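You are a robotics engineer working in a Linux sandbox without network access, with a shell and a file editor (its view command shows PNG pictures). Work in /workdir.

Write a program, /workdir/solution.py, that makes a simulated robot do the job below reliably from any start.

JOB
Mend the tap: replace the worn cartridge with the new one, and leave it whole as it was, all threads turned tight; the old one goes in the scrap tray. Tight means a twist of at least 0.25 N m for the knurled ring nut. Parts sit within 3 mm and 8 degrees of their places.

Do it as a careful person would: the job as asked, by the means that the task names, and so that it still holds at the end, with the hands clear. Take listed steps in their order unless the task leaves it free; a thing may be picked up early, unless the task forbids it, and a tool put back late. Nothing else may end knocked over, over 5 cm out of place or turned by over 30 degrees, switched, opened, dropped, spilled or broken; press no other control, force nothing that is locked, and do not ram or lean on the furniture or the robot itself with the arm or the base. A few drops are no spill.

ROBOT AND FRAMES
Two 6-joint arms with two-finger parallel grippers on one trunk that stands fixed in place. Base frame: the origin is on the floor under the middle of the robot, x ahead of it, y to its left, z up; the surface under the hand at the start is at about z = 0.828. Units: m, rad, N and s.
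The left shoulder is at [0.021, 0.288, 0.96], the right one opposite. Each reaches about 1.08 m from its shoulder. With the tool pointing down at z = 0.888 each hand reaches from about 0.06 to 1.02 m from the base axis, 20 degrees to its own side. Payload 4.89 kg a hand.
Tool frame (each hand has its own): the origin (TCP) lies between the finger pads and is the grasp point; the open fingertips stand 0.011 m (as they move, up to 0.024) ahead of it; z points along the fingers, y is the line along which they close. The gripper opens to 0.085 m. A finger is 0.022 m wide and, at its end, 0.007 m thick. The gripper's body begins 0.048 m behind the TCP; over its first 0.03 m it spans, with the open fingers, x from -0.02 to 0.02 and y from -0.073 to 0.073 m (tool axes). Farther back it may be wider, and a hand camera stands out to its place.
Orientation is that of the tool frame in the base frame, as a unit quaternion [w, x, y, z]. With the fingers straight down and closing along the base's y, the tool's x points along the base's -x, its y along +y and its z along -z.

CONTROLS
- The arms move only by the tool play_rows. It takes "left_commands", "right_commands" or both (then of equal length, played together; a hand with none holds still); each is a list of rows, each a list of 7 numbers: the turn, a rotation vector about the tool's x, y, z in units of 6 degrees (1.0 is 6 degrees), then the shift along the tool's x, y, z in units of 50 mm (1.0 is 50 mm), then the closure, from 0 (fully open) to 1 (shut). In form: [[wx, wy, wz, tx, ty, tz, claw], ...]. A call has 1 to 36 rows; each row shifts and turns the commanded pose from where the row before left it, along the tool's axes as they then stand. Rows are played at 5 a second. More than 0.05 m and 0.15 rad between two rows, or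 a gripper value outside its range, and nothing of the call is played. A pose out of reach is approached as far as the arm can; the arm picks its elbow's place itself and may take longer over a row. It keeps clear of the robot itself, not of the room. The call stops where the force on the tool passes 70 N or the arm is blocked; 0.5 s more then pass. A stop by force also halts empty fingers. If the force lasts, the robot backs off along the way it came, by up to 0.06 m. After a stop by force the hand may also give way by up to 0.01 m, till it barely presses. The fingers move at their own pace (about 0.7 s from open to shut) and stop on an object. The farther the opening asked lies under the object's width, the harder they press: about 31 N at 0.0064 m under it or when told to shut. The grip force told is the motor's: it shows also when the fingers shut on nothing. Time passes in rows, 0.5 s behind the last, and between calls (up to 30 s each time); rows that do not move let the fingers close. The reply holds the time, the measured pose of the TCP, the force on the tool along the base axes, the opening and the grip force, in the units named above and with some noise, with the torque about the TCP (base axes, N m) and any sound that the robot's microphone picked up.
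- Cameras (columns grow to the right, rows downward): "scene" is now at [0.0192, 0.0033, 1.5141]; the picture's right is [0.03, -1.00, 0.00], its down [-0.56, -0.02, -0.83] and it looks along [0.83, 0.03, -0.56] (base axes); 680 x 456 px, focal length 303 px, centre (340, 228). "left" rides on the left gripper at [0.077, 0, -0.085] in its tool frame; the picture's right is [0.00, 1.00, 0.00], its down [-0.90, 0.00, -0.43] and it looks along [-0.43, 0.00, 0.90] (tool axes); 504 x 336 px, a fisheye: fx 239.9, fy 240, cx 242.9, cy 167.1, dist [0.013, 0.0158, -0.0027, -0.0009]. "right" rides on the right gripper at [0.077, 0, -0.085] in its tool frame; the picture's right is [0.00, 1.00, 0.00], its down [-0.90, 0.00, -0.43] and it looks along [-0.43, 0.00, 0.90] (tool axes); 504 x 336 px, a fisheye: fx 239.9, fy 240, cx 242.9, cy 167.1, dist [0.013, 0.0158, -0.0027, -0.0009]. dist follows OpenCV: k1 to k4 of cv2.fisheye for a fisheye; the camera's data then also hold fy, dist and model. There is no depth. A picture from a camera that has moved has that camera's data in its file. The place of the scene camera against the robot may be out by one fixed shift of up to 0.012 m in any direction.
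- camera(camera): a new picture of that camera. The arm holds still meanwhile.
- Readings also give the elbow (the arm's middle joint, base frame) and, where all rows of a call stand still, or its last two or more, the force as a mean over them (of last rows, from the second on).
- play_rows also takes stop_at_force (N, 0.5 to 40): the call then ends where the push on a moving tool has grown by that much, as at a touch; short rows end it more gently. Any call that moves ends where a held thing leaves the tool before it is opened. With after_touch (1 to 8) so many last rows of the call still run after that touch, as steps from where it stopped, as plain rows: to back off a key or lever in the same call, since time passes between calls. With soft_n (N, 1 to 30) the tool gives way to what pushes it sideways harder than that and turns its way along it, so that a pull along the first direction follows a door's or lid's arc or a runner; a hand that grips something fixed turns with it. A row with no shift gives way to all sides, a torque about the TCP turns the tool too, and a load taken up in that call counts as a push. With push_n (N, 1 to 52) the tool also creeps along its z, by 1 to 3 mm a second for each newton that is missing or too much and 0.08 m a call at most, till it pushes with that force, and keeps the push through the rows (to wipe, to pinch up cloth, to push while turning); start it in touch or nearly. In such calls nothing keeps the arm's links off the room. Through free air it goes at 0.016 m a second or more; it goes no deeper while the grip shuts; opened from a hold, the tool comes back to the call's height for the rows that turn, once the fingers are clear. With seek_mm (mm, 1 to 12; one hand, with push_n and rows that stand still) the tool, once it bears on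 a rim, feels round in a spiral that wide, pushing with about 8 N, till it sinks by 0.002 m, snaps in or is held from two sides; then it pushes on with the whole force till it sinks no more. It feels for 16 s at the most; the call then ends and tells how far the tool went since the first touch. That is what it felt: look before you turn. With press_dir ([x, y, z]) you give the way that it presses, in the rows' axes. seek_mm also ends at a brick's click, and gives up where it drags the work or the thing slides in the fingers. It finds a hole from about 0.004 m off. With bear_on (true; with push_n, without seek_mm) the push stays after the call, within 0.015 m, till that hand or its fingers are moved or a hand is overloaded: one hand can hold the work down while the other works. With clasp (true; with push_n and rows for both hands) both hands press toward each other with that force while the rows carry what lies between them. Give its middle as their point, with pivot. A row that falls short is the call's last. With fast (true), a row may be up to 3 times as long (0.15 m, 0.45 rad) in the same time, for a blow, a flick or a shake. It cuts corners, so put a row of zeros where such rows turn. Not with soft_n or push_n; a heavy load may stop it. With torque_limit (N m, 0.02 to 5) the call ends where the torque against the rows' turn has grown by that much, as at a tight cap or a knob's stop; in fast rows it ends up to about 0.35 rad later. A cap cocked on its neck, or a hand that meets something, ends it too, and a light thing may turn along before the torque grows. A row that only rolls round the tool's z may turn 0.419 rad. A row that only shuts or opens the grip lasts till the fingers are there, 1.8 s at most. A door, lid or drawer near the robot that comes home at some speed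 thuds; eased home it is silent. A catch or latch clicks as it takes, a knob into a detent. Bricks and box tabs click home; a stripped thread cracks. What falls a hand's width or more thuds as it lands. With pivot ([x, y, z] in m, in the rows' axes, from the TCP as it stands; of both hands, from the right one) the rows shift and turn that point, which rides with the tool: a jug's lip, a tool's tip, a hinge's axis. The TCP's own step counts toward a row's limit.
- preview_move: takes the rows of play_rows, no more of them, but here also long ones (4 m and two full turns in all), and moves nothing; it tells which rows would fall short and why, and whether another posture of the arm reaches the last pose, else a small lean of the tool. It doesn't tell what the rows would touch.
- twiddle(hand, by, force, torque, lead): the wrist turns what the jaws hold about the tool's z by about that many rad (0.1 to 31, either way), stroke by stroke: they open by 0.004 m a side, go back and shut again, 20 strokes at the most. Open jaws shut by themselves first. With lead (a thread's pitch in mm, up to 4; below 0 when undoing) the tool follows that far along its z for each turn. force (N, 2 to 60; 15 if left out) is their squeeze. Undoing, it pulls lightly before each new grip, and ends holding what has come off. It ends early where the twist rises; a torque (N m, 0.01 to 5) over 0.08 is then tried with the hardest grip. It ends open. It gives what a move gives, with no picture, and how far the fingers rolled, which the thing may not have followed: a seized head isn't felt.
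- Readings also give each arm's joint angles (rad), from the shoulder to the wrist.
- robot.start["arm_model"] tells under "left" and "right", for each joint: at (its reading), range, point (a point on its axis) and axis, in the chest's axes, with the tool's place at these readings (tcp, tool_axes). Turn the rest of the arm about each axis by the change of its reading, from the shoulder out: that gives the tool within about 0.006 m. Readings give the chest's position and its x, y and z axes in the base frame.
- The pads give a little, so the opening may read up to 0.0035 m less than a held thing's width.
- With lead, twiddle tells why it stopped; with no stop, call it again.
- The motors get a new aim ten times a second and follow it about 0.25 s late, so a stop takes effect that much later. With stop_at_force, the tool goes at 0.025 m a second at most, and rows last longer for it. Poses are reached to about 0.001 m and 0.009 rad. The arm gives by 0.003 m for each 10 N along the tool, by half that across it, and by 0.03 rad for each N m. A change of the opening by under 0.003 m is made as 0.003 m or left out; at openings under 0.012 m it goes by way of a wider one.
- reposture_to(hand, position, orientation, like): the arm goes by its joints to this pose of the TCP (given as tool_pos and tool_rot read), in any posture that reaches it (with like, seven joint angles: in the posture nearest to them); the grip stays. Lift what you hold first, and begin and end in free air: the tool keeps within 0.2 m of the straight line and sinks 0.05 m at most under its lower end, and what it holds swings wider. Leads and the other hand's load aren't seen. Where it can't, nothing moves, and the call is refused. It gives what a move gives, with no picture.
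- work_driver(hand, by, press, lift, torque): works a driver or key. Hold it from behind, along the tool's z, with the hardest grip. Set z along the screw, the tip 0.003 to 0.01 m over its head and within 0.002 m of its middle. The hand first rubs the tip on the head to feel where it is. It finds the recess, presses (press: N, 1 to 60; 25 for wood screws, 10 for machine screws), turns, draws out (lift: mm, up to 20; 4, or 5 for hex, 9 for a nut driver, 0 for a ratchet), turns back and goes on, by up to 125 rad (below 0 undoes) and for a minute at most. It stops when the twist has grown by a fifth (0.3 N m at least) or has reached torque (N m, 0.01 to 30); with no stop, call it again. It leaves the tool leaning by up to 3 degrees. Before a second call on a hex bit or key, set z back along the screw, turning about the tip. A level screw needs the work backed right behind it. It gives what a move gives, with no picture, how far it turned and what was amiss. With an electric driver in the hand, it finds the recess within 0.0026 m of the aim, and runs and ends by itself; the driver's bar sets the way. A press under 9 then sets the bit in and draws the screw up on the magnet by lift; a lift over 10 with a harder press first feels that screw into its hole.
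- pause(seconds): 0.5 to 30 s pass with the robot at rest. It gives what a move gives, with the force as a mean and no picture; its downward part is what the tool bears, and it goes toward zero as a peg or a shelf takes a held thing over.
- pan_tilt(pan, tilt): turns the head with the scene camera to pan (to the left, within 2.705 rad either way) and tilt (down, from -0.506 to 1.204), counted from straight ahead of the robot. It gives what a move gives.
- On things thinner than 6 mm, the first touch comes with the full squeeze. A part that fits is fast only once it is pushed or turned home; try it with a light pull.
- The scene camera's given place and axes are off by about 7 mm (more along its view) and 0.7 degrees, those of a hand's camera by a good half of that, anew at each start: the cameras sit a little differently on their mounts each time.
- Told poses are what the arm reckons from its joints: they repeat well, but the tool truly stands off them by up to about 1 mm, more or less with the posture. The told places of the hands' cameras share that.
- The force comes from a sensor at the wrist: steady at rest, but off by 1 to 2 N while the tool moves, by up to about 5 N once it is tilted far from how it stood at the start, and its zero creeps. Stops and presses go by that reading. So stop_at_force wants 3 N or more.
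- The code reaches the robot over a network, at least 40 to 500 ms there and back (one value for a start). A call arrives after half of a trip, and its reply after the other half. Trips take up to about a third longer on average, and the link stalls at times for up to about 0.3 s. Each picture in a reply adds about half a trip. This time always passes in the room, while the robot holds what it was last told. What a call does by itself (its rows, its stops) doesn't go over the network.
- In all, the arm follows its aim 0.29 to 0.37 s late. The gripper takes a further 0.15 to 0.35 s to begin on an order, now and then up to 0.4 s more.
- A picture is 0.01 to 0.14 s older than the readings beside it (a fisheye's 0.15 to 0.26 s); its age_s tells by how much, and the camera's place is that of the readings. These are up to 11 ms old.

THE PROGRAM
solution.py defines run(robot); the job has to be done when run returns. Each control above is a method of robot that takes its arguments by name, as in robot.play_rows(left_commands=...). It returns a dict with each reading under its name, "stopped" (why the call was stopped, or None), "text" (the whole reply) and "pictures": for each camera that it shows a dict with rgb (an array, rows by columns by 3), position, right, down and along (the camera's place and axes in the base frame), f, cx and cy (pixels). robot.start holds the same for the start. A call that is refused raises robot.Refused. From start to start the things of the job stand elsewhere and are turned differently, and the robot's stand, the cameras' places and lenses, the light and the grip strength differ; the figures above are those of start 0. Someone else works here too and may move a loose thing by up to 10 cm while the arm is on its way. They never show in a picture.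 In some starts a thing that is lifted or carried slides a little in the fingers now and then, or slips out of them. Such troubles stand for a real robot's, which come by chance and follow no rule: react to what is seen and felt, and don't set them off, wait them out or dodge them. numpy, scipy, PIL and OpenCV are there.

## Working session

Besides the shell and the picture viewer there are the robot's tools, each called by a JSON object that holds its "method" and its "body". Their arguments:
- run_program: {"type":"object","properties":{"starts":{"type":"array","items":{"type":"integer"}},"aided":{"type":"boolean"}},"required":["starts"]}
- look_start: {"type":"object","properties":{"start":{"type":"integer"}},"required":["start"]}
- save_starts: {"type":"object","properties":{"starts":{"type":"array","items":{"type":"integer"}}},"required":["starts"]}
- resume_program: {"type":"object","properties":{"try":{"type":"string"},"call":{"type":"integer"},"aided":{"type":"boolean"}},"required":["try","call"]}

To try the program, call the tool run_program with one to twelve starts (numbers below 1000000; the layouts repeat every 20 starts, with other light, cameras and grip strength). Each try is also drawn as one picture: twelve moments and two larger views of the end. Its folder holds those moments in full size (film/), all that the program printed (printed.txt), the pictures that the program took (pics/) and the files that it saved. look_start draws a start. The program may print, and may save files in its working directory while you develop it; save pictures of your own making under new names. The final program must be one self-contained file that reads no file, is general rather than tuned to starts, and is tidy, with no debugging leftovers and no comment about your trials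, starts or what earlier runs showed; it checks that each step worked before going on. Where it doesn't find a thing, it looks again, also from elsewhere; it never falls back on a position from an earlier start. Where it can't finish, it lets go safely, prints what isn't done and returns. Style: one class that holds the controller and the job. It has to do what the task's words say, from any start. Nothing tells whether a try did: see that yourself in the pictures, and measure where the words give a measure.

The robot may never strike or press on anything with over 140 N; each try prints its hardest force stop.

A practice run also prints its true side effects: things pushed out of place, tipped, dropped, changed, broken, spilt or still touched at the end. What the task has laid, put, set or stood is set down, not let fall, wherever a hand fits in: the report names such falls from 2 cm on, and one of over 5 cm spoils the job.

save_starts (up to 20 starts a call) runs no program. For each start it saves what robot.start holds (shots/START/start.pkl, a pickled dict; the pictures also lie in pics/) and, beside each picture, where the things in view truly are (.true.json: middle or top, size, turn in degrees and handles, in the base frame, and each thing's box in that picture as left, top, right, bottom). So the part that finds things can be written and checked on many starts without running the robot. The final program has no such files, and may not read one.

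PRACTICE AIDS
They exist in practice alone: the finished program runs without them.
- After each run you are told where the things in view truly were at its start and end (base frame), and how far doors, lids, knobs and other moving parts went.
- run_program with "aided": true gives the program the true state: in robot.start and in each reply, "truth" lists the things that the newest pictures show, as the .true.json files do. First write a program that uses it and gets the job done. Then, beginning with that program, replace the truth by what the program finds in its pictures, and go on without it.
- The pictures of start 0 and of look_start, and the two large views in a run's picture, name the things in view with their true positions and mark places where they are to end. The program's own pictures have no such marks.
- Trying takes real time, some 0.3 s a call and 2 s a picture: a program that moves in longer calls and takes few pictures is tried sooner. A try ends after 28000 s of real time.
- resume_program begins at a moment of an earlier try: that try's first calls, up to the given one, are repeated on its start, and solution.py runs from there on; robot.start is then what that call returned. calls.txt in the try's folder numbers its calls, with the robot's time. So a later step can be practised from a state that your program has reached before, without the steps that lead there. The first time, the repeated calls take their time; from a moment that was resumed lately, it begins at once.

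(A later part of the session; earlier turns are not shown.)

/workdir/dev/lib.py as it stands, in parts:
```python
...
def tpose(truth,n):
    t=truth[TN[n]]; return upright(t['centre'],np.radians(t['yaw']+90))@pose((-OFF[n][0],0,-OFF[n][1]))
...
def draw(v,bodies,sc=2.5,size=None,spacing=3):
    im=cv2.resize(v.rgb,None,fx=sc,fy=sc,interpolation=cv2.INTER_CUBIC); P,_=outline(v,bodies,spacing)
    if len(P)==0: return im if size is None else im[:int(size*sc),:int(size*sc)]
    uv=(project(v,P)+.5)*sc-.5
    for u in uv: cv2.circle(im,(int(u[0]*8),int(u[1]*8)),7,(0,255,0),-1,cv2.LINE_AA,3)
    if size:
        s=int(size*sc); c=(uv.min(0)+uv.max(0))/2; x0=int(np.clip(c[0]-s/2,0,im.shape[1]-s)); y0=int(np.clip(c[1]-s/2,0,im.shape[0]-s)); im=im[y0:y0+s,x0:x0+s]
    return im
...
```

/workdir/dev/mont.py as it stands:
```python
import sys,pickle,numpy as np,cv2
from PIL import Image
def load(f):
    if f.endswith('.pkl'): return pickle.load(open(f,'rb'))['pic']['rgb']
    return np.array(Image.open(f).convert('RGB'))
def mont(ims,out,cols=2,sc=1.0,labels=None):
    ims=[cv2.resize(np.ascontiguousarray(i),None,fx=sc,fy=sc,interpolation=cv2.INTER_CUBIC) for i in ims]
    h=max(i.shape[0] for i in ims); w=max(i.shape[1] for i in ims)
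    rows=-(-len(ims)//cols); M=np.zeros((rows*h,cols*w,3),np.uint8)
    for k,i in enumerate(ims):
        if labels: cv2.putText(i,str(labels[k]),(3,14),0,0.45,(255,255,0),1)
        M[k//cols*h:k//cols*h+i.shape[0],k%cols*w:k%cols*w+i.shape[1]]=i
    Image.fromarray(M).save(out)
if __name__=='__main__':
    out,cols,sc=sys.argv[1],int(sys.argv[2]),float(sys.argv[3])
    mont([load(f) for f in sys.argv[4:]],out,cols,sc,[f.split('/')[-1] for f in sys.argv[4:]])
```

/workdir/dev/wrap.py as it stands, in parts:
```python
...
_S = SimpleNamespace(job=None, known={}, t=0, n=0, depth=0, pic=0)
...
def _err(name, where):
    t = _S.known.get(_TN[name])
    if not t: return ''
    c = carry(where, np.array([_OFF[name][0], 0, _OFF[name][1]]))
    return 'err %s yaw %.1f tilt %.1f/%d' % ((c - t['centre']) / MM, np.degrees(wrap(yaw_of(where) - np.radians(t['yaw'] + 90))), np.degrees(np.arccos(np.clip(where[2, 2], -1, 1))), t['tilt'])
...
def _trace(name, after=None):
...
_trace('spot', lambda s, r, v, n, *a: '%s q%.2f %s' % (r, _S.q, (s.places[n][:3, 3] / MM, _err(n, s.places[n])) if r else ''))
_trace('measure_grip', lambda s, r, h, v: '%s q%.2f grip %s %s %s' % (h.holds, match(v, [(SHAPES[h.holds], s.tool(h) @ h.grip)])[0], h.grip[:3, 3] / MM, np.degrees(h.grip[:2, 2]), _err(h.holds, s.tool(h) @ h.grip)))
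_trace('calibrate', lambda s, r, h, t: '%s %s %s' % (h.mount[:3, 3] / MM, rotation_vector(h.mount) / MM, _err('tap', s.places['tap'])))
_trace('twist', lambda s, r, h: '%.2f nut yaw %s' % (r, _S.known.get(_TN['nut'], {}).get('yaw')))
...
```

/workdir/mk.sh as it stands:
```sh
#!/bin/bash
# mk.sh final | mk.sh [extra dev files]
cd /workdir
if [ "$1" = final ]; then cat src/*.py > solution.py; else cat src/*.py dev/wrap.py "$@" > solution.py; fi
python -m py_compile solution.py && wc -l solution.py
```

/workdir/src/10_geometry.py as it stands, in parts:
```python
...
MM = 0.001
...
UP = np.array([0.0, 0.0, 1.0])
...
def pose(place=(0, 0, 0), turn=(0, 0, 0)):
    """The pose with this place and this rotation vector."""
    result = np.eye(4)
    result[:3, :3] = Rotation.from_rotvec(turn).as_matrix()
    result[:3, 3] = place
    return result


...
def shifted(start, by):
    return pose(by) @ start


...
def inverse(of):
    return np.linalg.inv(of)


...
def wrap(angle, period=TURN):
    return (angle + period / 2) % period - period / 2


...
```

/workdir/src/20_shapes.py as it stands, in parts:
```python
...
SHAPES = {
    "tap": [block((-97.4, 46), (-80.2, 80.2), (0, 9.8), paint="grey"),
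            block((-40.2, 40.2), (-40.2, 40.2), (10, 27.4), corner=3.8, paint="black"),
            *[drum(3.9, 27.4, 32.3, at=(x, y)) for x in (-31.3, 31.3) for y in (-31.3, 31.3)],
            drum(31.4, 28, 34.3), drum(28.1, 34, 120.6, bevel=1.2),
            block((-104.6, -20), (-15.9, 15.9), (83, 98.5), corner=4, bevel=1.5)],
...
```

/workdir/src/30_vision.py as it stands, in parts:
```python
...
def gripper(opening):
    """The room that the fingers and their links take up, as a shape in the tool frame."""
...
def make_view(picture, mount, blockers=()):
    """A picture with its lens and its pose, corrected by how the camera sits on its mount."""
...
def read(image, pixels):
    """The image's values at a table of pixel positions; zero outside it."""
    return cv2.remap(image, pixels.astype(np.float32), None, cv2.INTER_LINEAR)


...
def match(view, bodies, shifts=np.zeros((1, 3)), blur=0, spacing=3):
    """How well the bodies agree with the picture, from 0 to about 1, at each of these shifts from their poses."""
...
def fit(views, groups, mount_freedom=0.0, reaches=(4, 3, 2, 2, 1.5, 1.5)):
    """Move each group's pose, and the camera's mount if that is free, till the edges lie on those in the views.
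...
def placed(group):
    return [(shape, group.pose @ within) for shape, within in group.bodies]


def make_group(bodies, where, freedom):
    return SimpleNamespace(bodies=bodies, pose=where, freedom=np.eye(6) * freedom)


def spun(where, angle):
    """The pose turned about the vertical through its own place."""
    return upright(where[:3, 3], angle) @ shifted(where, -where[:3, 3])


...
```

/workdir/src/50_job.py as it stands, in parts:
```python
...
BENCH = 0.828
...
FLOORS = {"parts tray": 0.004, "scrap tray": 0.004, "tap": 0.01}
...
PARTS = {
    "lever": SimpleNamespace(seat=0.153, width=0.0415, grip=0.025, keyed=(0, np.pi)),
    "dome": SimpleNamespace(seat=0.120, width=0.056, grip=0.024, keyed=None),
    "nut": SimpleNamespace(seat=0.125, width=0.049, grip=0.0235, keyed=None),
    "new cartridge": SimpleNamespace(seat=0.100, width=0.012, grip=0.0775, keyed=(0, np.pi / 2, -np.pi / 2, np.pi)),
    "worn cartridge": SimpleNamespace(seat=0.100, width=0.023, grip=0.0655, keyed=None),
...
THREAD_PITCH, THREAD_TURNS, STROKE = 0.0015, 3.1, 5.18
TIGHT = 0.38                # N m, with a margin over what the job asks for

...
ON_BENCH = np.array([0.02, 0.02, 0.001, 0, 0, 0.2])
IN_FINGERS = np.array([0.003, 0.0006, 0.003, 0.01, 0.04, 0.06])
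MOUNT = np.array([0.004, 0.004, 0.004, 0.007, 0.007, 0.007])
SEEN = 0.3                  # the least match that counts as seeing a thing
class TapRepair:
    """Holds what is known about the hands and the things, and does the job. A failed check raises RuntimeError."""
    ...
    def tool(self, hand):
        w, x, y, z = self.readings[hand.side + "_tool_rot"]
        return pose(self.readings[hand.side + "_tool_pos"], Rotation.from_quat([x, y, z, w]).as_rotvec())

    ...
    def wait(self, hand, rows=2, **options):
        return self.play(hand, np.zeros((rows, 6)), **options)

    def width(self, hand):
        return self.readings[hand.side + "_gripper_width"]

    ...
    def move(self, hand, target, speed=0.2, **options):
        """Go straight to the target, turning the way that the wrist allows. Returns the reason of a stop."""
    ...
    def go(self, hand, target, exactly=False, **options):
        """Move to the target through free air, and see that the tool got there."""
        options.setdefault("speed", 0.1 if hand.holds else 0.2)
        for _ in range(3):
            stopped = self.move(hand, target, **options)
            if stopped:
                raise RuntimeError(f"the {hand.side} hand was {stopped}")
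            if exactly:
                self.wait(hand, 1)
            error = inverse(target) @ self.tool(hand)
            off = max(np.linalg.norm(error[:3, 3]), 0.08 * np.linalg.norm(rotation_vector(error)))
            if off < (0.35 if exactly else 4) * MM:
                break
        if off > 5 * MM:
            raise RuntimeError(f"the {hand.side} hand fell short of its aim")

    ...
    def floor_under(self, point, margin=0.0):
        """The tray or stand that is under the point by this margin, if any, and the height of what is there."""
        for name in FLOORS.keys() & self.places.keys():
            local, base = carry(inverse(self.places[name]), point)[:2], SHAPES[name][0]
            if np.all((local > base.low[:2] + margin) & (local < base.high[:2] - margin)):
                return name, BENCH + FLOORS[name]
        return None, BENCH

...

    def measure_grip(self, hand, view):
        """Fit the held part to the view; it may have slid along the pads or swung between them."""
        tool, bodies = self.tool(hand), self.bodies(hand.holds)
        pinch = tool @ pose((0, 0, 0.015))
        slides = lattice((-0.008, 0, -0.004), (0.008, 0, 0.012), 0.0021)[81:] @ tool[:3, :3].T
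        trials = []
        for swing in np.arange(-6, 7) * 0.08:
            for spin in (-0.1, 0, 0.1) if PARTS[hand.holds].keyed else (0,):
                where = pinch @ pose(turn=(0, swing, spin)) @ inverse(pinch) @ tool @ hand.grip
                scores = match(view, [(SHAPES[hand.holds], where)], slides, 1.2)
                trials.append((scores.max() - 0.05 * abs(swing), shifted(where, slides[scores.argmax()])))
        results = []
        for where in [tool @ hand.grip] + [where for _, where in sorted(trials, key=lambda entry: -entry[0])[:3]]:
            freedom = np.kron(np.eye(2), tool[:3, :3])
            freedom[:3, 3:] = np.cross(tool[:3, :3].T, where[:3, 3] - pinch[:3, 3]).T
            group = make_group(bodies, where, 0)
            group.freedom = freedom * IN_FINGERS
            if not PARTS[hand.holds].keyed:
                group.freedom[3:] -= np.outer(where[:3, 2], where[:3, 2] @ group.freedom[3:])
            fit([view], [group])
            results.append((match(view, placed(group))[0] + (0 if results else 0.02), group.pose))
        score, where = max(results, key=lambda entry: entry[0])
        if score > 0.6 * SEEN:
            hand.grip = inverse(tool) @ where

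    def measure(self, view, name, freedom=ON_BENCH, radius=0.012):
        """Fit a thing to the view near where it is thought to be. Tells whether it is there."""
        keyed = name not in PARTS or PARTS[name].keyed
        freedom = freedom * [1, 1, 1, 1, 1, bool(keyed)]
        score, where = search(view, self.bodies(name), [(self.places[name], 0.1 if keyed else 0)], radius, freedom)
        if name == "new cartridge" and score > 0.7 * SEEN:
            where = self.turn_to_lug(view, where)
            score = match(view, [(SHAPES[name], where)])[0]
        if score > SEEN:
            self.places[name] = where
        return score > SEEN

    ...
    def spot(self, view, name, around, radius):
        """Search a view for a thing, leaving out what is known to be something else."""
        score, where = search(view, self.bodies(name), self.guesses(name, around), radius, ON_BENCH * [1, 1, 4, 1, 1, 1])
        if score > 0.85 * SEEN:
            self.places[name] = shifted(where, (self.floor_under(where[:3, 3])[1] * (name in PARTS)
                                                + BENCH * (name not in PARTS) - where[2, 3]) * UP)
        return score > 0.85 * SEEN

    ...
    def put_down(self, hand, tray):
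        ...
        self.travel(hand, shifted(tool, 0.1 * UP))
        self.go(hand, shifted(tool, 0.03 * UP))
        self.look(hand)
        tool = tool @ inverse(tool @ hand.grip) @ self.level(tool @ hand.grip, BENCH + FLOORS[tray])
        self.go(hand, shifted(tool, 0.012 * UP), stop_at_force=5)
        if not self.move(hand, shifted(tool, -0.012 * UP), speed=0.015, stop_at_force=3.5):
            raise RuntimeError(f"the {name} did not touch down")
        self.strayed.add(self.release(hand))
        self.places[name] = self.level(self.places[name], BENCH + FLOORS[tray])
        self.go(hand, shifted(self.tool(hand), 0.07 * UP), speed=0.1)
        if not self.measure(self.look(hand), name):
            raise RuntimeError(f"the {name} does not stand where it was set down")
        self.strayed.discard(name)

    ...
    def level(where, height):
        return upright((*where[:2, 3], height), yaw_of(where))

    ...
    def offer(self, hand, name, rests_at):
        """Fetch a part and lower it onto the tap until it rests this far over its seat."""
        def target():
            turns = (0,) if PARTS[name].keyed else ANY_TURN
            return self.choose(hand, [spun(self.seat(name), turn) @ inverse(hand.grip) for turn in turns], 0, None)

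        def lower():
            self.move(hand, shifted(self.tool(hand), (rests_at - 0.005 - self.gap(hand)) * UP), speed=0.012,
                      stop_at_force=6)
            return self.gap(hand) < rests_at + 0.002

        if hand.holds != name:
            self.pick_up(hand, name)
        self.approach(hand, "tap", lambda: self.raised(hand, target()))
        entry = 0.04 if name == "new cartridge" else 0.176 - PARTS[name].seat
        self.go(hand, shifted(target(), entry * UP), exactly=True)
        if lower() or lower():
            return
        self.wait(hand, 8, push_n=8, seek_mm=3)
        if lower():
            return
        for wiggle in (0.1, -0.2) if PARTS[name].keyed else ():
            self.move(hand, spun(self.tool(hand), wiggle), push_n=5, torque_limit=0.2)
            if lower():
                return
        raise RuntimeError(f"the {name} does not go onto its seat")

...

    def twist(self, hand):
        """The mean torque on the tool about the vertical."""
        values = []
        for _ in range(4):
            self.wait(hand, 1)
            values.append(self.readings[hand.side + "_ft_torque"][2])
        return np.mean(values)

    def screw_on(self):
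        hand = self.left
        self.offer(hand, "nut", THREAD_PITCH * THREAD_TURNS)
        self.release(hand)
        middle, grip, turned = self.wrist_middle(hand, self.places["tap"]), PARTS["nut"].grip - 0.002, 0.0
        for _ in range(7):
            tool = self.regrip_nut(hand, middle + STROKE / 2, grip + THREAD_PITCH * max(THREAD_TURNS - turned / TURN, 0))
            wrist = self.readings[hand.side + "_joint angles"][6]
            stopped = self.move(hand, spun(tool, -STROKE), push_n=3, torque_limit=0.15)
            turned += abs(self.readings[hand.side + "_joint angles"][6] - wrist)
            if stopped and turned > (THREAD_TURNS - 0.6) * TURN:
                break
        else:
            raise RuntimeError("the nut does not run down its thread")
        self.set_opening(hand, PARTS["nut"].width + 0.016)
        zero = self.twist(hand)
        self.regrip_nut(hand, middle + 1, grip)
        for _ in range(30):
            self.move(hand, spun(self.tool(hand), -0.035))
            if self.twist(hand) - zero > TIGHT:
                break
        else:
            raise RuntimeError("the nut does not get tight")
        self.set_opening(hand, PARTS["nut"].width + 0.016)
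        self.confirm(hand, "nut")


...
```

```bash
cd /workdir && grep -v ' \. ' runs/014_start2/log.txt | cut -c1-170 | grep -v 'measure tap\|measure parts'; awk '$1>=425' runs/014_start2/log.txt | grep ' \. ' | cut -c1-170
```

```text
  0 t  0  > survey
  1 t  0   = spot tap True q0.37 (array([713. ,  27.6, 828. ]), 'err [21.5 -7.3  0.5] yaw -0.1 tilt 0.0/0') cpu10
  1 t  0   = spot parts tray True q0.80 (array([673.3, 305.5, 828. ]), 'err [10.3 -4.5  0.5] yaw -0.1 tilt 0.0/0') cpu2
  1 t  0   = spot scrap tray True q0.54 (array([ 676. , -159.7,  828. ]), 'err [10.  -9.7  0. ] yaw 0.4 tilt 0.0/0') cpu2
 30 t 53   = calibrate left parts tray [ 3.6 -1.3  2.6] [ 3.5 -2.1  2.2] err [ 0.2 -0.4 -1. ] yaw -0.3 tilt 0.0/0 cpu4
 30 t 53   = spot new cartridge True q0.42 (array([693.6, 227. , 832. ]), 'err [ 0.1 -3.   0. ] yaw 44.6 tilt 0.0/0') cpu0
 30 t 53  > pick_up left lever
 44 t 74  > put_down left parts tray
 49 t 81   = measure_grip left lever q0.54 grip [-1.8 -0.1 25.9] [ 0.1 -0.2] err [ 1.5 -0.2 -3.1] yaw 0.2 tilt 0.5/0 cpu0
 49 t 81   = measure new cartridge True q0.42 err [-0.1 -1.3 -0.1] yaw -0.0 tilt 0.0/0 cpu0
 53 t 86   = measure_grip left lever q0.48 grip [-5.2  0.  22.9] [ 9.2 -0.1] err [ 2.5 -0.2 -5.5] yaw 0.6 tilt 8.9/1 cpu0
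 59 t 94   = measure lever True q0.83 err [-0.5 -1.2 -1.1] yaw 0.6 tilt 0.0/0 cpu0
 60 t 97  > pick_up left dome
 76 t119  > put_down left parts tray
 81 t126   = measure_grip left dome q0.59 grip [-0.1 -0.1 23.7] [-0.2  0. ] err [-0.7 -0.4 -0.3] yaw -0.3 tilt 0.1/0 cpu0
 81 t126   = measure lever True q0.32 err [ 1.4  0.1 -1.5] yaw -0.9 tilt 0.0/0 cpu0
 85 t130   = measure_grip left dome q0.54 grip [ 0.3 -0.4 23.3] [-0.3  0. ] err [-0.8 -0.6  0.5] yaw -0.2 tilt 0.3/0 cpu0
 91 t138   = measure dome True q0.68 err [-0.9 -0.7 -0.1] yaw -0.6 tilt 0.0/0 cpu0
 92 t141  > unscrew left
151 t270  > put_down left parts tray
156 t277   = measure_grip left nut q0.44 grip [-1.2  0.5 22.6] [-0. -0.] err [ 0.2 -0.6 -0.4] yaw -108.9 tilt 0.3/1 cpu0
156 t277   = measure lever True q0.38 err [ 0.4 -0.7 -2.3] yaw 0.1 tilt 0.0/0 cpu0
156 t277   = measure dome True q0.55 err [-0.6 -0.  -0.5] yaw -0.6 tilt 0.0/0 cpu0
162 t286   = measure_grip left nut q0.30 grip [-1.3 -0.3 22.8] [-0.3 -0. ] err [ 0.3 -0.8 -1.4] yaw -109.1 tilt 0.3/0 cpu0
168 t293   = measure nut True q0.39 err [ 0.1 -0.9 -1.8] yaw -108.6 tilt 0.0/0 cpu0
169 t296  > scrap
192 t332    = measure scrap tray True q0.72 err [-1.4  1.1 -2.9] yaw 0.3 tilt 0.0/0 cpu0
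195 t334    = measure scrap tray True q0.70 err [-0.6  0.3 -3.9] yaw 0.2 tilt 0.0/0 cpu0
195 t334   = calibrate right scrap tray [-1.9 -1.3  6.1] [-1.7  2.   4.8] err [-0.4  0.  -0.3] yaw -0.2 tilt 0.0/0 cpu2
195 t334   > pick_up right worn cartridge
209 t353   > put_down right scrap tray
214 t359    = measure_grip right worn cartridge q0.39 grip [12.2  1.  63.3] [-16.4   0. ] err [-0.2 -0.3 -0.2] yaw 0.8 tilt 2.4/0 cpu0
214 t359    = measure scrap tray True q0.65 err [ 2.4  1.  -3.6] yaw -0.1 tilt 0.0/0 cpu0
218 t363    = measure_grip right worn cartridge q0.37 grip [12.   0.9 62.8] [-16.5   0.1] err [-0.5  0.  -0.2] yaw 0.3 tilt 0.4/2 cpu0
224 t370    = measure worn cartridge True q0.47 err [-1.1 -0.4  0.7] yaw -0.1 tilt 0.0/0 cpu0
225 t374  > offer left new cartridge
225 t374   > pick_up left new cartridge
232 t384    = measure new cartridge True q0.56 err [ 0.7 -0.8 -0.8] yaw -0.7 tilt 0.0/0 cpu0
246 t403   = measure_grip left new cartridge q0.54 grip [-0.3 -0.5 78.9] [-0.9  0.4] err [ 0.2 -0.6 -1.3] yaw -0.4 tilt 1.0/0 cpu0
252 t410   = gap left 40.0 cpu0
253 t414   = gap left -1.1 cpu0
254 t416  > confirm left new cartridge
257 t419  > screw_on
257 t419   > offer left nut
257 t419    > pick_up left nut
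263 t427     = measure nut True q0.41 err [ 0.4 -0.7 -2.5] yaw -108.6 tilt 0.0/0 cpu0
277 t448    = measure_grip left nut q0.31 grip [ 1.  -0.1 21.8] [-0.4 -0. ] err [-0.1 -0.  -0.8] yaw -108.7 tilt 0.6/0 cpu0
283 t455    = gap left 50.1 cpu0
284 t460    = gap left 5.2 cpu0
326 t558   = twist left 0.01 nut yaw -10.0 cpu0
339 t574   = twist left 0.10 nut yaw -11.0 cpu0
344 t579   = twist left 0.15 nut yaw -13.0 cpu0
349 t584   = twist left 0.08 nut yaw -15.0 cpu0
354 t588   = twist left 0.10 nut yaw -16.0 cpu0
359 t593   = twist left 0.27 nut yaw -18.0 cpu0
364 t598   = twist left 0.20 nut yaw -19.0 cpu0
369 t602   = twist left 0.34 nut yaw -21.0 cpu0
374 t607   = twist left 0.47 nut yaw -22.0 cpu0
375 t608   > confirm left nut
379 t614  > press_on dome
379 t614   > offer left dome
379 t614    > pick_up left dome
385 t621     = measure dome True q0.69 err [-0.5 -0.6 -0.5] yaw -0.6 tilt 0.0/0 cpu0
399 t641    = measure_grip left dome q0.56 grip [-0.7 -0.1 22.9] [ 0.2 -0.1] err [-0.4  0.  -0.1] yaw 0.5 tilt 0.2/0 cpu0
403 t646    = gap left 55.8 cpu0
404 t652    = gap left 2.1 cpu0
406 t656   > confirm left dome
410 t663  > press_on lever
410 t663   > offer left lever
410 t663    > pick_up left lever
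416 t670     = measure lever True q0.65 err [ 0.5 -1.2 -3.7] yaw 0.3 tilt 0.0/0 cpu0
430 t692    = measure_grip left lever q0.58 grip [-10.6  -0.5  31. ] [ 5.8 -0.3] err [  7.6  -4.3 -11.7] yaw 0.1 tilt 5.9/0 cpu0
436 t698    = gap left 22.5 cpu0
437 t701    = gap left 12.1 cpu0
437 t701    = gap left 12.1 cpu0
438 t702    = gap left 12.1 cpu0
439 t720    = gap left 11.2 cpu0
440 t721    = gap left 10.7 cpu0
441 t722    = gap left 10.7 cpu0
442 t723    = gap left 10.7 cpu0
443 t724    = gap left 10.6 cpu0
444 t725    = gap left 10.6 cpu0
444 t725    !! the lever does not go onto its seat
445 t727  > press_on lever
445 t727   > offer left lever
448 t729    = measure_grip left lever q0.63 grip [-7.1 -0.8 28.2] [ 6.6 -0.2] err [ 3.6 -2.2 -6.8] yaw -0.6 tilt 0.7/1 cpu0
454 t736    = gap left 23.0 cpu0
455 t738    = gap left 13.2 cpu0
455 t738    = gap left 13.2 cpu0
456 t739    = gap left 13.2 cpu0
457 t746    = gap left -4.5 cpu0
458 t747    = gap left -4.1 cpu0
460 t751   > confirm left lever
463 t754  > scrap
468 t766   = measure scrap tray True q0.67 err [ 0.9 -0.2 -4.9] yaw -0.2 tilt 0.0/0 cpu0
471 t768   = measure worn cartridge True q0.51 err [-1.2  0.1  0.6] yaw -0.1 tilt 0.0/0 cpu0
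471 t768  > withdraw left
474 t773  > withdraw right
425 t683     . l 1 stop_a=20 at [660.  366.4 865.1] F [ 0.1  0.4 -0.4] Tz 0.01 w41.6  
426 t685     . l 5 at [660.3 366.7 914.5] F [ 1.   0.7 -0.9] Tz 0.01 w41.6  
427 t687    . l 7 at [ 661.2  365.6 1051.8] F [ 0.7  0.6 -1. ] Tz 0.0 w41.6  
428 t691    . l 17 at [ 692.3   35.6 1051.1] F [ 0.8  0.5 -1. ] Tz 0.01 w41.6  
431 t694    . l 1 at [ 683.6   38.4 1035.3] F [ 1.2 -0.4 -0.4] Tz 0.02 w41.6  
433 t696    . l 1 at [ 684.9   38.4 1034.4] F [ 1.  -0.7  0.3] Tz 0.0 w41.6  
435 t698    . l 1 at [ 684.2   38.5 1034.1] F [ 1.2 -0.3 -0.4] Tz 0.02 w41.6  
437 t701    . l 12 stop_a=6 at [ 684.    38.2 1023.7] F [1.2 0.1 1. ] Tz 0.02 w41.6 the force on the tool changed by a 
438 t702    . l 7 stop_a=6 at [ 684.    38.2 1023.6] F [ 0.8 -0.1  0.8] Tz 0.03 w41.6 the force on the tool changed by a 
439 t720    . l 8 push_n=8 seek_m=3 at [ 680.7   39.8 1022.7] F [ 0.7 -2.6  6.3] Tz -0.04 w41.6  
440 t721    . l 7 stop_a=6 at [ 680.5   39.9 1022.2] F [0.5 0.3 0.8] Tz 0.01 w41.6 the force on the tool changed by a 
441 t722    . l 1 push_n=5 torque=0.2 at [ 680.8   41.  1022.2] F [ 0.9 -1.5  3. ] Tz -0.01 w41.6  
442 t723    . l 7 stop_a=6 at [ 680.9   41.2 1022.3] F [ 1.  -0.4  2.2] Tz 0.01 w41.6 the force on the tool changed by a 
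443 t724    . l 2 push_n=5 torque=0.2 at [ 681.3   41.6 1022.2] F [2.4 1.  3.4] Tz 0.02 w41.6  
444 t725    . l 7 stop_a=6 at [ 680.9   41.3 1022.1] F [0.6 0.  2.2] Tz 0.01 w41.6 the force on the tool changed by a 
445 t727  . l 1 stop_a=15 at [ 681.    41.4 1042. ] F [ 1.   0.4 -2. ] Tz 0.01 w41.6  
446 t728    . l 1 at [ 683.9   38.6 1051.7] F [ 0.3  0.7 -0.7] Tz 0.01 w41.6  
449 t731    . l 2 at [ 687.7   35.6 1032.4] F [1.2 0.3 0.3] Tz 0.02 w41.6  
451 t733    . l 1 at [ 688.3   35.8 1031.9] F [ 1.2 -0.1 -0.4] Tz 0.01 w41.6  
453 t735    . l 1 at [ 688.6   36.8 1032.7] F [ 0.4  0.4 -0.7] Tz 0.01 w41.6  
455 t738    . l 12 stop_a=6 at [ 688.3   37.  1022.4] F [0.2 0.6 1.8] Tz 0.03 w41.6 the force on the tool changed by a 
456 t739    . l 8 stop_a=6 at [ 688.3   36.9 1022.4] F [0.2 0.8 1.7] Tz 0.02 w41.6 the force on the tool changed by a 
457 t746    . l 8 push_n=8 seek_m=3 at [ 691.6   35.  1004.6] F [0.  0.5 1.5] Tz 0.01 w41.6 it sank and bears again, or is hel 
458 t747    . l 1 stop_a=6 at [ 691.6   35.  1005. ] F [ 0.6  0.9 -0.6] Tz 0.02 w41.6  
459 t749   . l 16 stop_a=26 at [ 691.9   34.7 1001.7] F [-0.4  0.1  2. ] Tz 0.01 w41.6 the force on the tool changed by a snap
461 t753    . l 2 stop_a=15 at [ 691.7   34.7 1041.6] F [ 0.5 -0.1  0.4] Tz -0.01 w55.1  
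464 t756   . l 2 at [ 691.8   34.9 1097.5] F [1.1 0.2 0.7] Tz 0.01 w55.1  
465 t759   . l 13 at [ 398.9  419.6 1197.9] F [0.1 0.3 0.6] Tz 0.0 w55.1  
466 t763   . r 12 at [ 668.2 -149.8 1051.4] F [-2.   1.3  0.3] Tz 0.04 w36.5  
469 t767   . r 1 at [ 668.3 -148.8 1051.5] F [-1.7  0.9  0.8] Tz 0.04 w36.5  
472 t769   . r 2 at [ 668.2 -148.8 1097.9] F [-1.7  1.   0.4] Tz 0.05 w36.5  
473 t772   . r 11 at [ 400.3 -480.5 1198.6] F [-1.6  1.4  0.2] Tz 0.01 w36.5  
474 t773   . l 1 at [ 400.4  419.8 1198.1] F [1.1 0.6 0.7] Tz 0.0 w55.1  
475 t774   . r 1 at [ 400.1 -479.1 1197.9] F [-1.6  1.2  0.1] Tz 0.04 w36.5  
```

```bash
cd /workdir && export OMP_NUM_THREADS=1 OPENBLAS_NUM_THREADS=1 && cat > dev/lib2.py <<'EOF'
import sys,glob,pickle,time,json,copy
sys.path.insert(0,'/workdir/dev')
for _f in sorted(glob.glob('/workdir/src/*.py')): exec(compile(open(_f).read(),_f,'exec'))
from mont import mont
_src=open('/workdir/dev/lib.py').read().split('\n'); exec('\n'.join(_src[4:]))
cv2.setNumThreads(1)
def load(run,n):
    """job (state as at the picture), hand, view"""
    d=pickle.load(open(f'/workdir/runs/{run}/p{n:03d}.pkl','rb')); p=d['pic']; r=d['read']; st=d['state']
    j=TapRepair.__new__(TapRepair); j.readings=r; j.first_views=[]; j.sounds=[]
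    for k,v in st.items():
        if k!='hands': setattr(j,k,v)
    j.left=SimpleNamespace(**st['hands']['left']); j.right=SimpleNamespace(**st['hands']['right'])
    h=min((j.left,j.right),key=lambda h:np.linalg.norm(np.array(r[h.side+'_tool_pos'])-p['position']))
    v=make_view(p,np.eye(4) if h.mount is None or p.get('dist') is None else h.mount,[(gripper(j.width(h)),j.tool(h))]); v.rgb=p['rgb']
    v.truth={t['name']:t for t in d['truth'] or [] if 'tilt' in t}
    return j,h,v
def pics(run): return [int(f[-7:-4]) for f in sorted(glob.glob(f'/workdir/runs/{run}/p[0-9]*.pkl'))]
EOF
cat > dev/u1.py <<'EOF'
from lib2 import *
ims=[]
for run,n in [('014_start0',46),('014_start0',50),('014_start0',480),('014_start2',49),('014_start2',53),('014_start2',430)]:
    j,h,v=load(run,n)
    prior=j.tool(h)@h.grip
    ims.append(draw(v,[(SHAPES['lever'],tpose(v.truth,'lever'))],2.2,200))
    print(run,n,(prior[:3,3]-tpose(v.truth,'lever')[:3,3])/MM, match(v,[(SHAPES['lever'],prior)]), match(v,[(SHAPES['lever'],tpose(v.truth,'lever'))]))
from PIL import Image
Image.fromarray(np.vstack([np.hstack(ims[:3]),np.hstack(ims[3:])])).save('/workdir/view/a.png')
EOF
cd dev && python u1.py; python - <<'EOF'
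import json
for l in open('/workdir/runs/014_start0/truth.jsonl'):
    r=json.loads(l)
    if 273<=r['n']<=300 or 480<=r['n']<=487: print(r['n'],r['t'],r['L'],r['Lq'])
EOF
```

```text
014_start0 46 [ 0.4  -0.24 -0.54] [0.49] [0.51]
014_start0 50 [ 0.15  0.24 -1.24] [0.48] [0.38]
014_start0 480 [ 1.38 -0.29 -2.39] [0.56] [0.39]
014_start2 49 [-0.14 -0.27 -1.8 ] [0.48] [0.3]
014_start2 53 [ 1.4   0.03 -3.19] [0.43] [0.3]
014_start2 430 [-0.86 -0.37 -3.66] [0.22] [0.33]
273 559.5 [0.673, -0.0619, 0.9798] [0.008, 0.024, 1.0, -0.002]
274 561.7 [0.673, -0.0619, 0.9799] [0.008, 0.024, 1.0, -0.002]
275 565.9 [0.6726, -0.0617, 0.9781] [0.002, 0.867, -0.498, -0.002]
276 567.2 [0.6726, -0.0618, 0.9781] [0.002, 0.866, -0.499, -0.001]
277 568.5 [0.6724, -0.0606, 0.9781] [0.002, 0.866, -0.499, -0.001]
278 569.9 [0.6724, -0.0606, 0.9781] [0.002, 0.866, -0.499, -0.001]
279 571.2 [0.6722, -0.0617, 0.979] [-0.005, 0.866, -0.499, 0.001]
280 572.5 [0.6722, -0.0617, 0.9791] [-0.005, 0.866, -0.499, 0.001]
281 574.9 [0.6718, -0.062, 0.9792] [-0.004, 0.866, -0.499, -0.001]
282 583.3 [0.6721, -0.0616, 0.978] [-0.002, 0.999, 0.032, 0.0]
283 585.4 [0.6721, -0.0616, 0.978] [-0.002, 1.0, 0.031, 0.0]
284 593.8 [0.6732, -0.061, 0.9757] [0.0, 0.868, -0.497, 0.002]
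285 595.1 [0.6732, -0.061, 0.9757] [0.0, 0.868, -0.496, 0.002]
286 596.4 [0.6733, -0.0609, 0.9769] [0.0, 0.866, -0.5, 0.002]
287 597.8 [0.6733, -0.061, 0.9769] [0.0, 0.866, -0.5, 0.002]
288 599.1 [0.6724, -0.0608, 0.9777] [0.003, 0.866, -0.5, -0.002]
289 600.4 [0.6724, -0.0608, 0.9778] [0.003, 0.866, -0.5, -0.002]
290 602.9 [0.6717, -0.0612, 0.9781] [0.004, 0.867, -0.498, -0.002]
291 611.2 [0.6713, -0.0618, 0.9765] [0.0, 1.0, 0.026, -0.002]
292 613.4 [0.6713, -0.0618, 0.9766] [0.0, 1.0, 0.025, -0.002]
293 621.7 [0.6744, -0.0607, 0.9749] [-0.003, 0.869, -0.495, 0.002]
294 623.0 [0.6745, -0.0608, 0.9751] [-0.003, 0.868, -0.496, 0.003]
295 624.4 [0.6724, -0.0606, 0.9764] [0.0, 0.866, -0.499, -0.001]
296 625.8 [0.6724, -0.0605, 0.9764] [0.0, 0.866, -0.5, -0.001]
297 627.1 [0.6726, -0.0619, 0.976] [0.0, 0.866, -0.5, -0.001]
298 628.4 [0.6726, -0.0619, 0.9761] [0.0, 0.866, -0.5, -0.001]
299 631.0 [0.6722, -0.0623, 0.9762] [0.002, 0.867, -0.499, -0.003]
300 639.4 [0.6722, -0.0618, 0.9749] [0.0, 0.999, 0.032, 0.0]
480 None None None
481 937.1 [0.6705, -0.0619, 1.0297] [-0.024, 0.027, 0.999, 0.003]
482 938.4 [0.6706, -0.0618, 1.0301] [-0.024, 0.026, 0.999, 0.003]
483 939.8 [0.6719, -0.0617, 1.0298] [-0.024, 0.026, 0.999, 0.003]
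484 941.1 [0.6719, -0.0617, 1.0297] [-0.024, 0.026, 0.999, 0.003]
485 942.4 [0.6709, -0.0617, 1.0293] [-0.029, 0.022, 0.999, 0.006]
486 943.7 [0.6709, -0.0617, 1.0293] [-0.029, 0.022, 0.999, 0.006]
487 946.0 [0.6715, -0.0614, 1.0226] [-0.025, 0.022, 0.999, 0.007]
```

View /workdir/view/a.png

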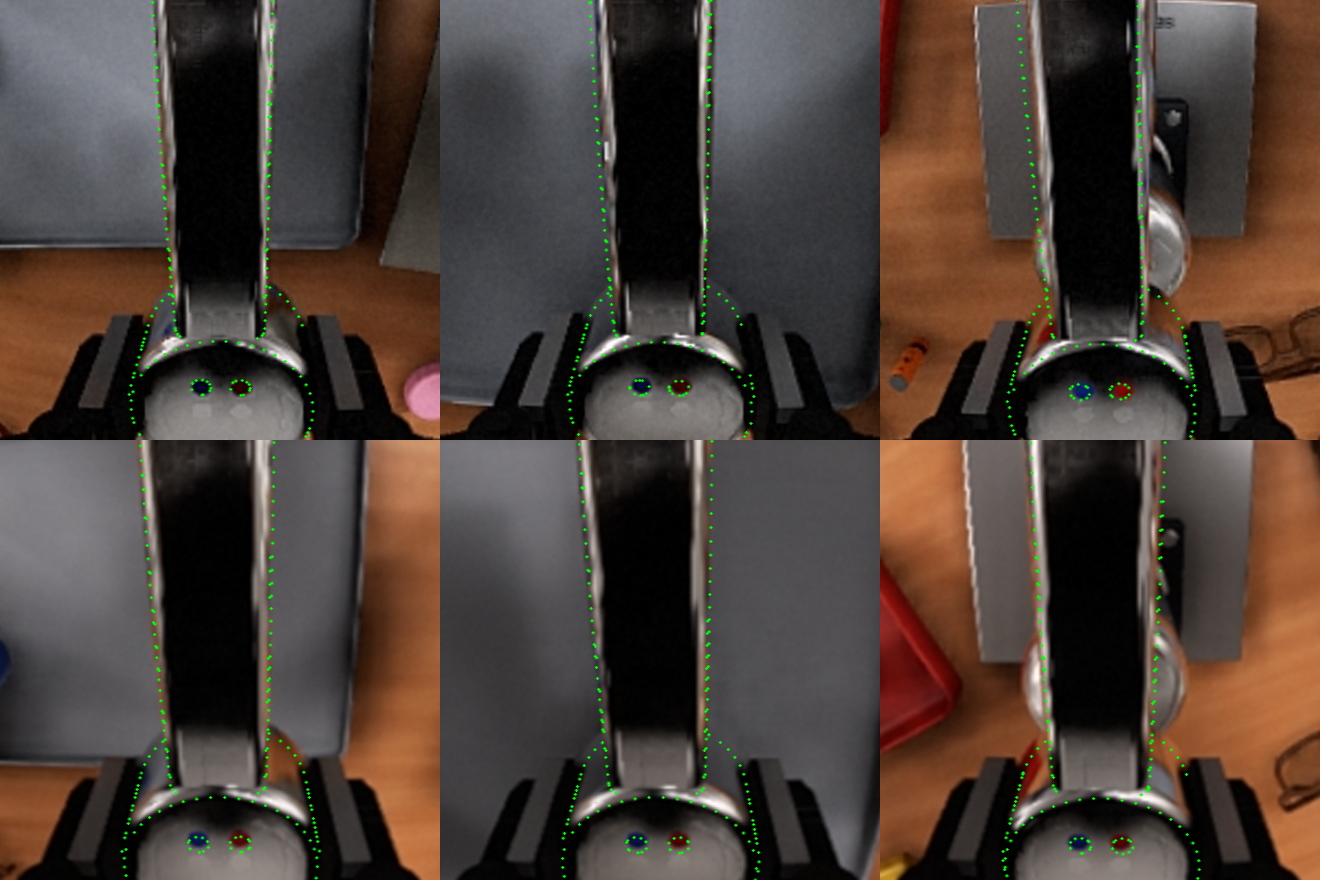

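```bash
cd /workdir && python dev/events.py runs/013_* runs/014_* | cut -c1-260
```

```text
== runs/013_start1
  t 371-373 knurled ring nut [0.766, 0.069, 0.961, -130.0, 0] -> [0.766, 0.069, 0.961, 159.0, 0] | in L [-0.6  0.3 13. ] 76 -> [ 0.8  0.6 12.4] 68 w 0.0488
   55:pop 84:pop 416:snap 447:snap
== runs/013_start17
   42:pop 67:pop 373:snap 399:snap
== runs/013_start4
  t 331-333 knurled ring nut [0.585, 0.085, 0.961, -135.0, 0] -> [0.585, 0.085, 0.961, 153.0, 0] | in L [-0.3 -0.  13.1] 75 -> [-0.5  0.  12.6] 68 w 0.0488
  t 353-356 cover dome [0.513, 0.354, 0.847, -180.0, 0] -> [0.517, 0.354, 0.848, 179.0, 1] | in L [ 0.3 -4.1  8.4] -89 -> [ 0.1 -0.1  7.5] -90 w 0.056
  t 396-399 tap lever [0.558, 0.069, 1.013, -60.0, 0] -> [0.557, 0.069, 0.999, -60.0, 0] | in L [30.1  0.5  7.4] -91 -> [31.3  0.7  4.7] -91 w 0.0415
   48:pop 71:pop 372:snap 399:snap
== runs/013_start5
  t 145-148 knurled ring nut [0.63, -0.004, 1.021, -4.0, 0] -> [0.639, 0.12, 0.853, -45.0, 90] | in L [ 1.   0.1 10.5] 18 -> [-62.7  -8.2 189.4] 22 w 0.0013
  t 190-192 worn cartridge [0.629, -0.003, 1.013, -111.0, 0] -> [0.527, -0.235, 1.011, -108.0, 0] | in R [ 3.8  1.9 29.4] -151 -> [ 4.3  1.3 31.7] -148 w 0.0224
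  t 249-251 knurled ring nut [0.639, 0.12, 0.853, -45.0, 90] -> [0.641, 0.109, 0.853, -90.0, 90] | in L [ 0.1 -1.1  2.5] 47 -> [-10.9   1.4   2.6] 2 w 0.016
  t 252-254 knurled ring nut [0.64, 0.109, 0.873, -90.0, 90] -> [0.64, 0.109, 1.045, -90.0, 90] | in L [-10.8   0.7   2.7] 2 -> [-11.2   0.3   4.8] 2 w 0.016
  t 272-274 knurled ring nut [0.621, -0.001, 1.024, 165.0, 90] -> [0.625, 0.134, 0.844, 68.0, 158] | in L [-11.2  -0.1   5.3] 2 -> [ -46.3 -130.   184.5] -95 w 0.0664
   45:pop 65:pop 148:thud
== runs/013_start6
  t 54-57 tap lever [0.599, 0.033, 1.033, -71.0, 0] -> [0.607, 0.412, 1.042, -87.0, 2] | in L [32.2 -0.5  7.1] -90 -> [31.6 -0.8  8.6] -90 w 0.0415
  t 62-64 tap lever [0.607, 0.412, 0.849, -87.0, 2] -> [0.608, 0.412, 0.849, -87.0, 0] | in L [32.2 -0.5  8.4] -90 -> [31.2 -0.5  8.4] -90 w 0.0551
  t 170-175 knurled ring nut [0.629, 0.043, 1.021, 36.0, 0] -> [0.649, 0.334, 1.037, -66.0, 0] | in L [ 0.5 -0.9 11.7] 17 -> [-0.1  0.  11.7] 21 w 0.049
   54:pop 77:pop 432:snap 436:pop 463:snap
== runs/013_start8
  t 317-319 knurled ring nut [0.719, -0.108, 0.961, -143.0, 0] -> [0.719, -0.108, 0.961, 147.0, 0] | in L [-0.2  0.4 13.6] 76 -> [ 0.2  0.3 13.3] 69 w 0.0486
   42:pop 66:pop 354:snap 380:snap
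== runs/014_start0
  t 427-430 worn cartridge [0.571, -0.258, 0.989, -104.0, 0] -> [0.574, -0.256, 0.964, -104.0, 2] | in R [ 2.8  0.4 29.1] -122 -> [ 3.4  0.7 29.2] -122 w 0.0224
  t 438-439 worn cartridge [0.575, -0.255, 0.868, -104.0, 2] -> [0.576, -0.255, 0.868, -105.0, 0] | in R [ 3.2  1.3 29.2] -122 -> [ 2.2  1.1 29.6] -123 w 0.0365
  t 660-666 knurled ring nut [0.672, -0.062, 0.962, -154.0, 0] -> [0.672, -0.062, 0.961, 10.0, 0] | in L [ 0.7 -0.1 13.3] 86 -> [ 0.1  0.2 13.4] 89 w 0.0488
  t 934-937 tap lever [0.638, -0.061, 1.048, -91.0, 0] -> [0.637, -0.061, 1.025, -92.0, 2] | in L [33.7 -0.8  5.7] -88 -> [33.2 -0.9  6.3] -89 w 0.0416
  t 955-958 tap lever [0.64, -0.061, 1.001, -91.0, 2] -> [0.639, -0.061, 0.999, -91.0, 0] | in L [33.7 -0.6  6.2] -88 -> [34.6 -0.4  3.2] -88 w 0.0416
   84:pop 144:pop 887:snap 958:snap
== runs/014_start2
  t 86-88 tap lever [0.629, 0.368, 0.881, -90.0, 1] -> [0.629, 0.367, 0.871, -90.0, 9] | in L [32.3 -0.4  5.4] -90 -> [32.7 -0.7  5.7] -90 w 0.0416
  t 90-91 tap lever [0.629, 0.367, 0.858, -90.0, 9] -> [0.627, 0.367, 0.849, -90.0, 0] | in L [32.5  0.4  5.3] -90 -> [33.   0.4 14.5] -90 w 0.0556
  t 359-360 worn cartridge [0.665, -0.149, 0.991, -116.0, 0] -> [0.667, -0.149, 0.964, -116.0, 2] | in R [ 2.2  2.4 28.5] -149 -> [ 2.   1.9 28.4] -149 w 0.0227
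  t 366-368 worn cartridge [0.669, -0.147, 0.868, -116.0, 2] -> [0.669, -0.147, 0.868, -115.0, 0] | in R [ 1.6  2.2 28.6] -150 -> [ 1.6  2.2 28.6] -149 w 0.0365
  t 692-694 tap lever [0.663, 0.049, 1.046, -114.0, 0] -> [0.654, 0.052, 1.034, -115.0, 6] | in L [32.1  0.6  5.1] -91 -> [32.3  0.1  4.6] -90 w 0.0416
  t 702-720 tap lever [0.654, 0.052, 1.022, -115.0, 6] -> [0.652, 0.054, 1.019, -116.0, 2] | in L [32.7  0.1  4.8] -90 -> [31.5  0.1  6.7] -90 w 0.0416
  t 720-721 tap lever [0.652, 0.054, 1.019, -116.0, 2] -> [0.651, 0.054, 1.018, -115.0, 0] | in L [31.5  0.1  6.7] -90 -> [32.2  0.1  7.2] -90 w 0.0416
   72:pop 116:pop 655:snap 749:snap
```

```bash
cd /workdir && python - <<'EOF'
import re
p='src/50_job.py'; s=open(p).read()
a=s.index('    def measure_grip('); b=s.index('    def measure(self')
s=s[:a]+'''    def measure_grip(self, hand, view):
        """Fit the held part to the view; it may have sunk between the pads or swung in them."""
        tool, bodies = self.tool(hand), self.bodies(hand.holds)
        pinch, slides = tool @ pose((0, 0, 0.015)), np.outer(np.arange(-1, 9) * -0.0015, UP)
        trials = []
        for swing in np.arange(-6, 7) * 0.08:
            where = pinch @ pose(turn=(0, swing, 0)) @ inverse(pinch) @ tool @ hand.grip
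            scores = match(view, [(SHAPES[hand.holds], where)], slides, 1.2)
            trials.append((scores.max() - 0.1 * abs(swing), shifted(where, slides[scores.argmax()])))
        results = []
        for where in [tool @ hand.grip] + [where for _, where in sorted(trials, key=lambda entry: -entry[0])[:3]]:
            freedom = np.kron(np.eye(2), tool[:3, :3])
            freedom[:3, 3:] = np.cross(tool[:3, :3].T, where[:3, 3] - pinch[:3, 3]).T
            group = make_group(bodies, where, 0)
            group.freedom = freedom * IN_FINGERS
            if not PARTS[hand.holds].keyed:
                group.freedom[3:] -= np.outer(where[:3, 2], where[:3, 2] @ group.freedom[3:])
            fit([view], [group])
            results.append((match(view, placed(group))[0] + (0 if results else 0.1), group.pose))
        score, where = max(results, key=lambda entry: entry[0])
        if score > 0.6 * SEEN:
            hand.grip = inverse(tool) @ where

'''+s[b:]
s=s.replace('IN_FINGERS = np.array([0.003, 0.0006, 0.003, 0.01, 0.04, 0.06])','IN_FINGERS = np.array([0.00005, 0.0002, 0.001, 0.002, 0.003, 0.01])')
s=s.replace('''        for _ in range(3):
            stopped = self.move(hand, target, **options)
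            if stopped:
                raise RuntimeError(f"the {hand.side} hand was {stopped}")
            if exactly:
                self.wait(hand, 1)
''','''        for _ in range(3):
            stopped = self.move(hand, target, **options)
            if stopped:
                raise RuntimeError(f"the {hand.side} hand was {stopped}")
''').replace('(0.35 if exactly else 4)','(0.8 if exactly else 4)')
s=s.replace('''        freedom = freedom * [1, 1, 1, 1, 1, bool(keyed)]
''','''        freedom = freedom * [1, 1, name not in PARTS, 1, 1, bool(keyed)]
''')
s=s.replace("return name, BENCH + FLOORS[name]\n        return None, BENCH","return name, self.places['tap'][2, 3] + FLOORS[name]\n        return None, self.places['tap'][2, 3]")
s=s.replace('''            self.places[name] = shifted(where, (self.floor_under(where[:3, 3])[1] * (name in PARTS)
                                                + BENCH * (name not in PARTS) - where[2, 3]) * UP)''','''            floor = self.floor_under(where[:3, 3])[1] if name in PARTS else BENCH
            self.places[name] = shifted(where, (floor - where[2, 3]) * UP)''')
s=s.replace("self.places[name] = self.level(self.places[name], BENCH + FLOORS[tray])","self.places[name] = self.level(self.places[name], self.floor_under(self.places[name][:3, 3])[1])")
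a=s.index('    def twist('); b=s.index('    def screw_on(')
s=s[:a]+'''    def twist(self, hand):
        return self.readings[hand.side + "_ft_torque"][2]

'''+s[b:]
s=s.replace('''        for _ in range(30):
            self.move(hand, spun(self.tool(hand), -0.035))
            if self.twist(hand) - zero > TIGHT:
                break
''','''        twists = [0, 0]
        for _ in range(40):
            self.move(hand, spun(self.tool(hand), -0.035))
            twists.append(self.twist(hand) - zero)
            if np.mean(twists[-3:]) > TIGHT:
                break
''').replace('TIGHT = 0.38 ','TIGHT = 0.42 ')
s=s.replace("seek_mm=3)","seek_mm=4)")
open(p,'w').write(s)
p='dev/wrap.py'; s=open(p).read()
s=s.replace("""_trace('measure_grip', lambda s, r, h, v: '%s q%.2f grip %s %s %s' % (""","""_mg = TapRepair.measure_grip
def _mg2(s, h, v):
    _S.prior = _err(h.holds, s.tool(h) @ h.grip); _mg(s, h, v)
TapRepair.measure_grip = _mg2
_trace('measure_grip', lambda s, r, h, v: '%s q%.2f grip %s %s %s PRIOR %s' % (""").replace("""_err(h.holds, s.tool(h) @ h.grip)))
_trace('calibrate'""","""_err(h.holds, s.tool(h) @ h.grip), _S.prior[4:]))
_trace('calibrate'""")
open(p,'w').write(s)
EOF
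./mk.sh
```

```text
1169 solution.py
```

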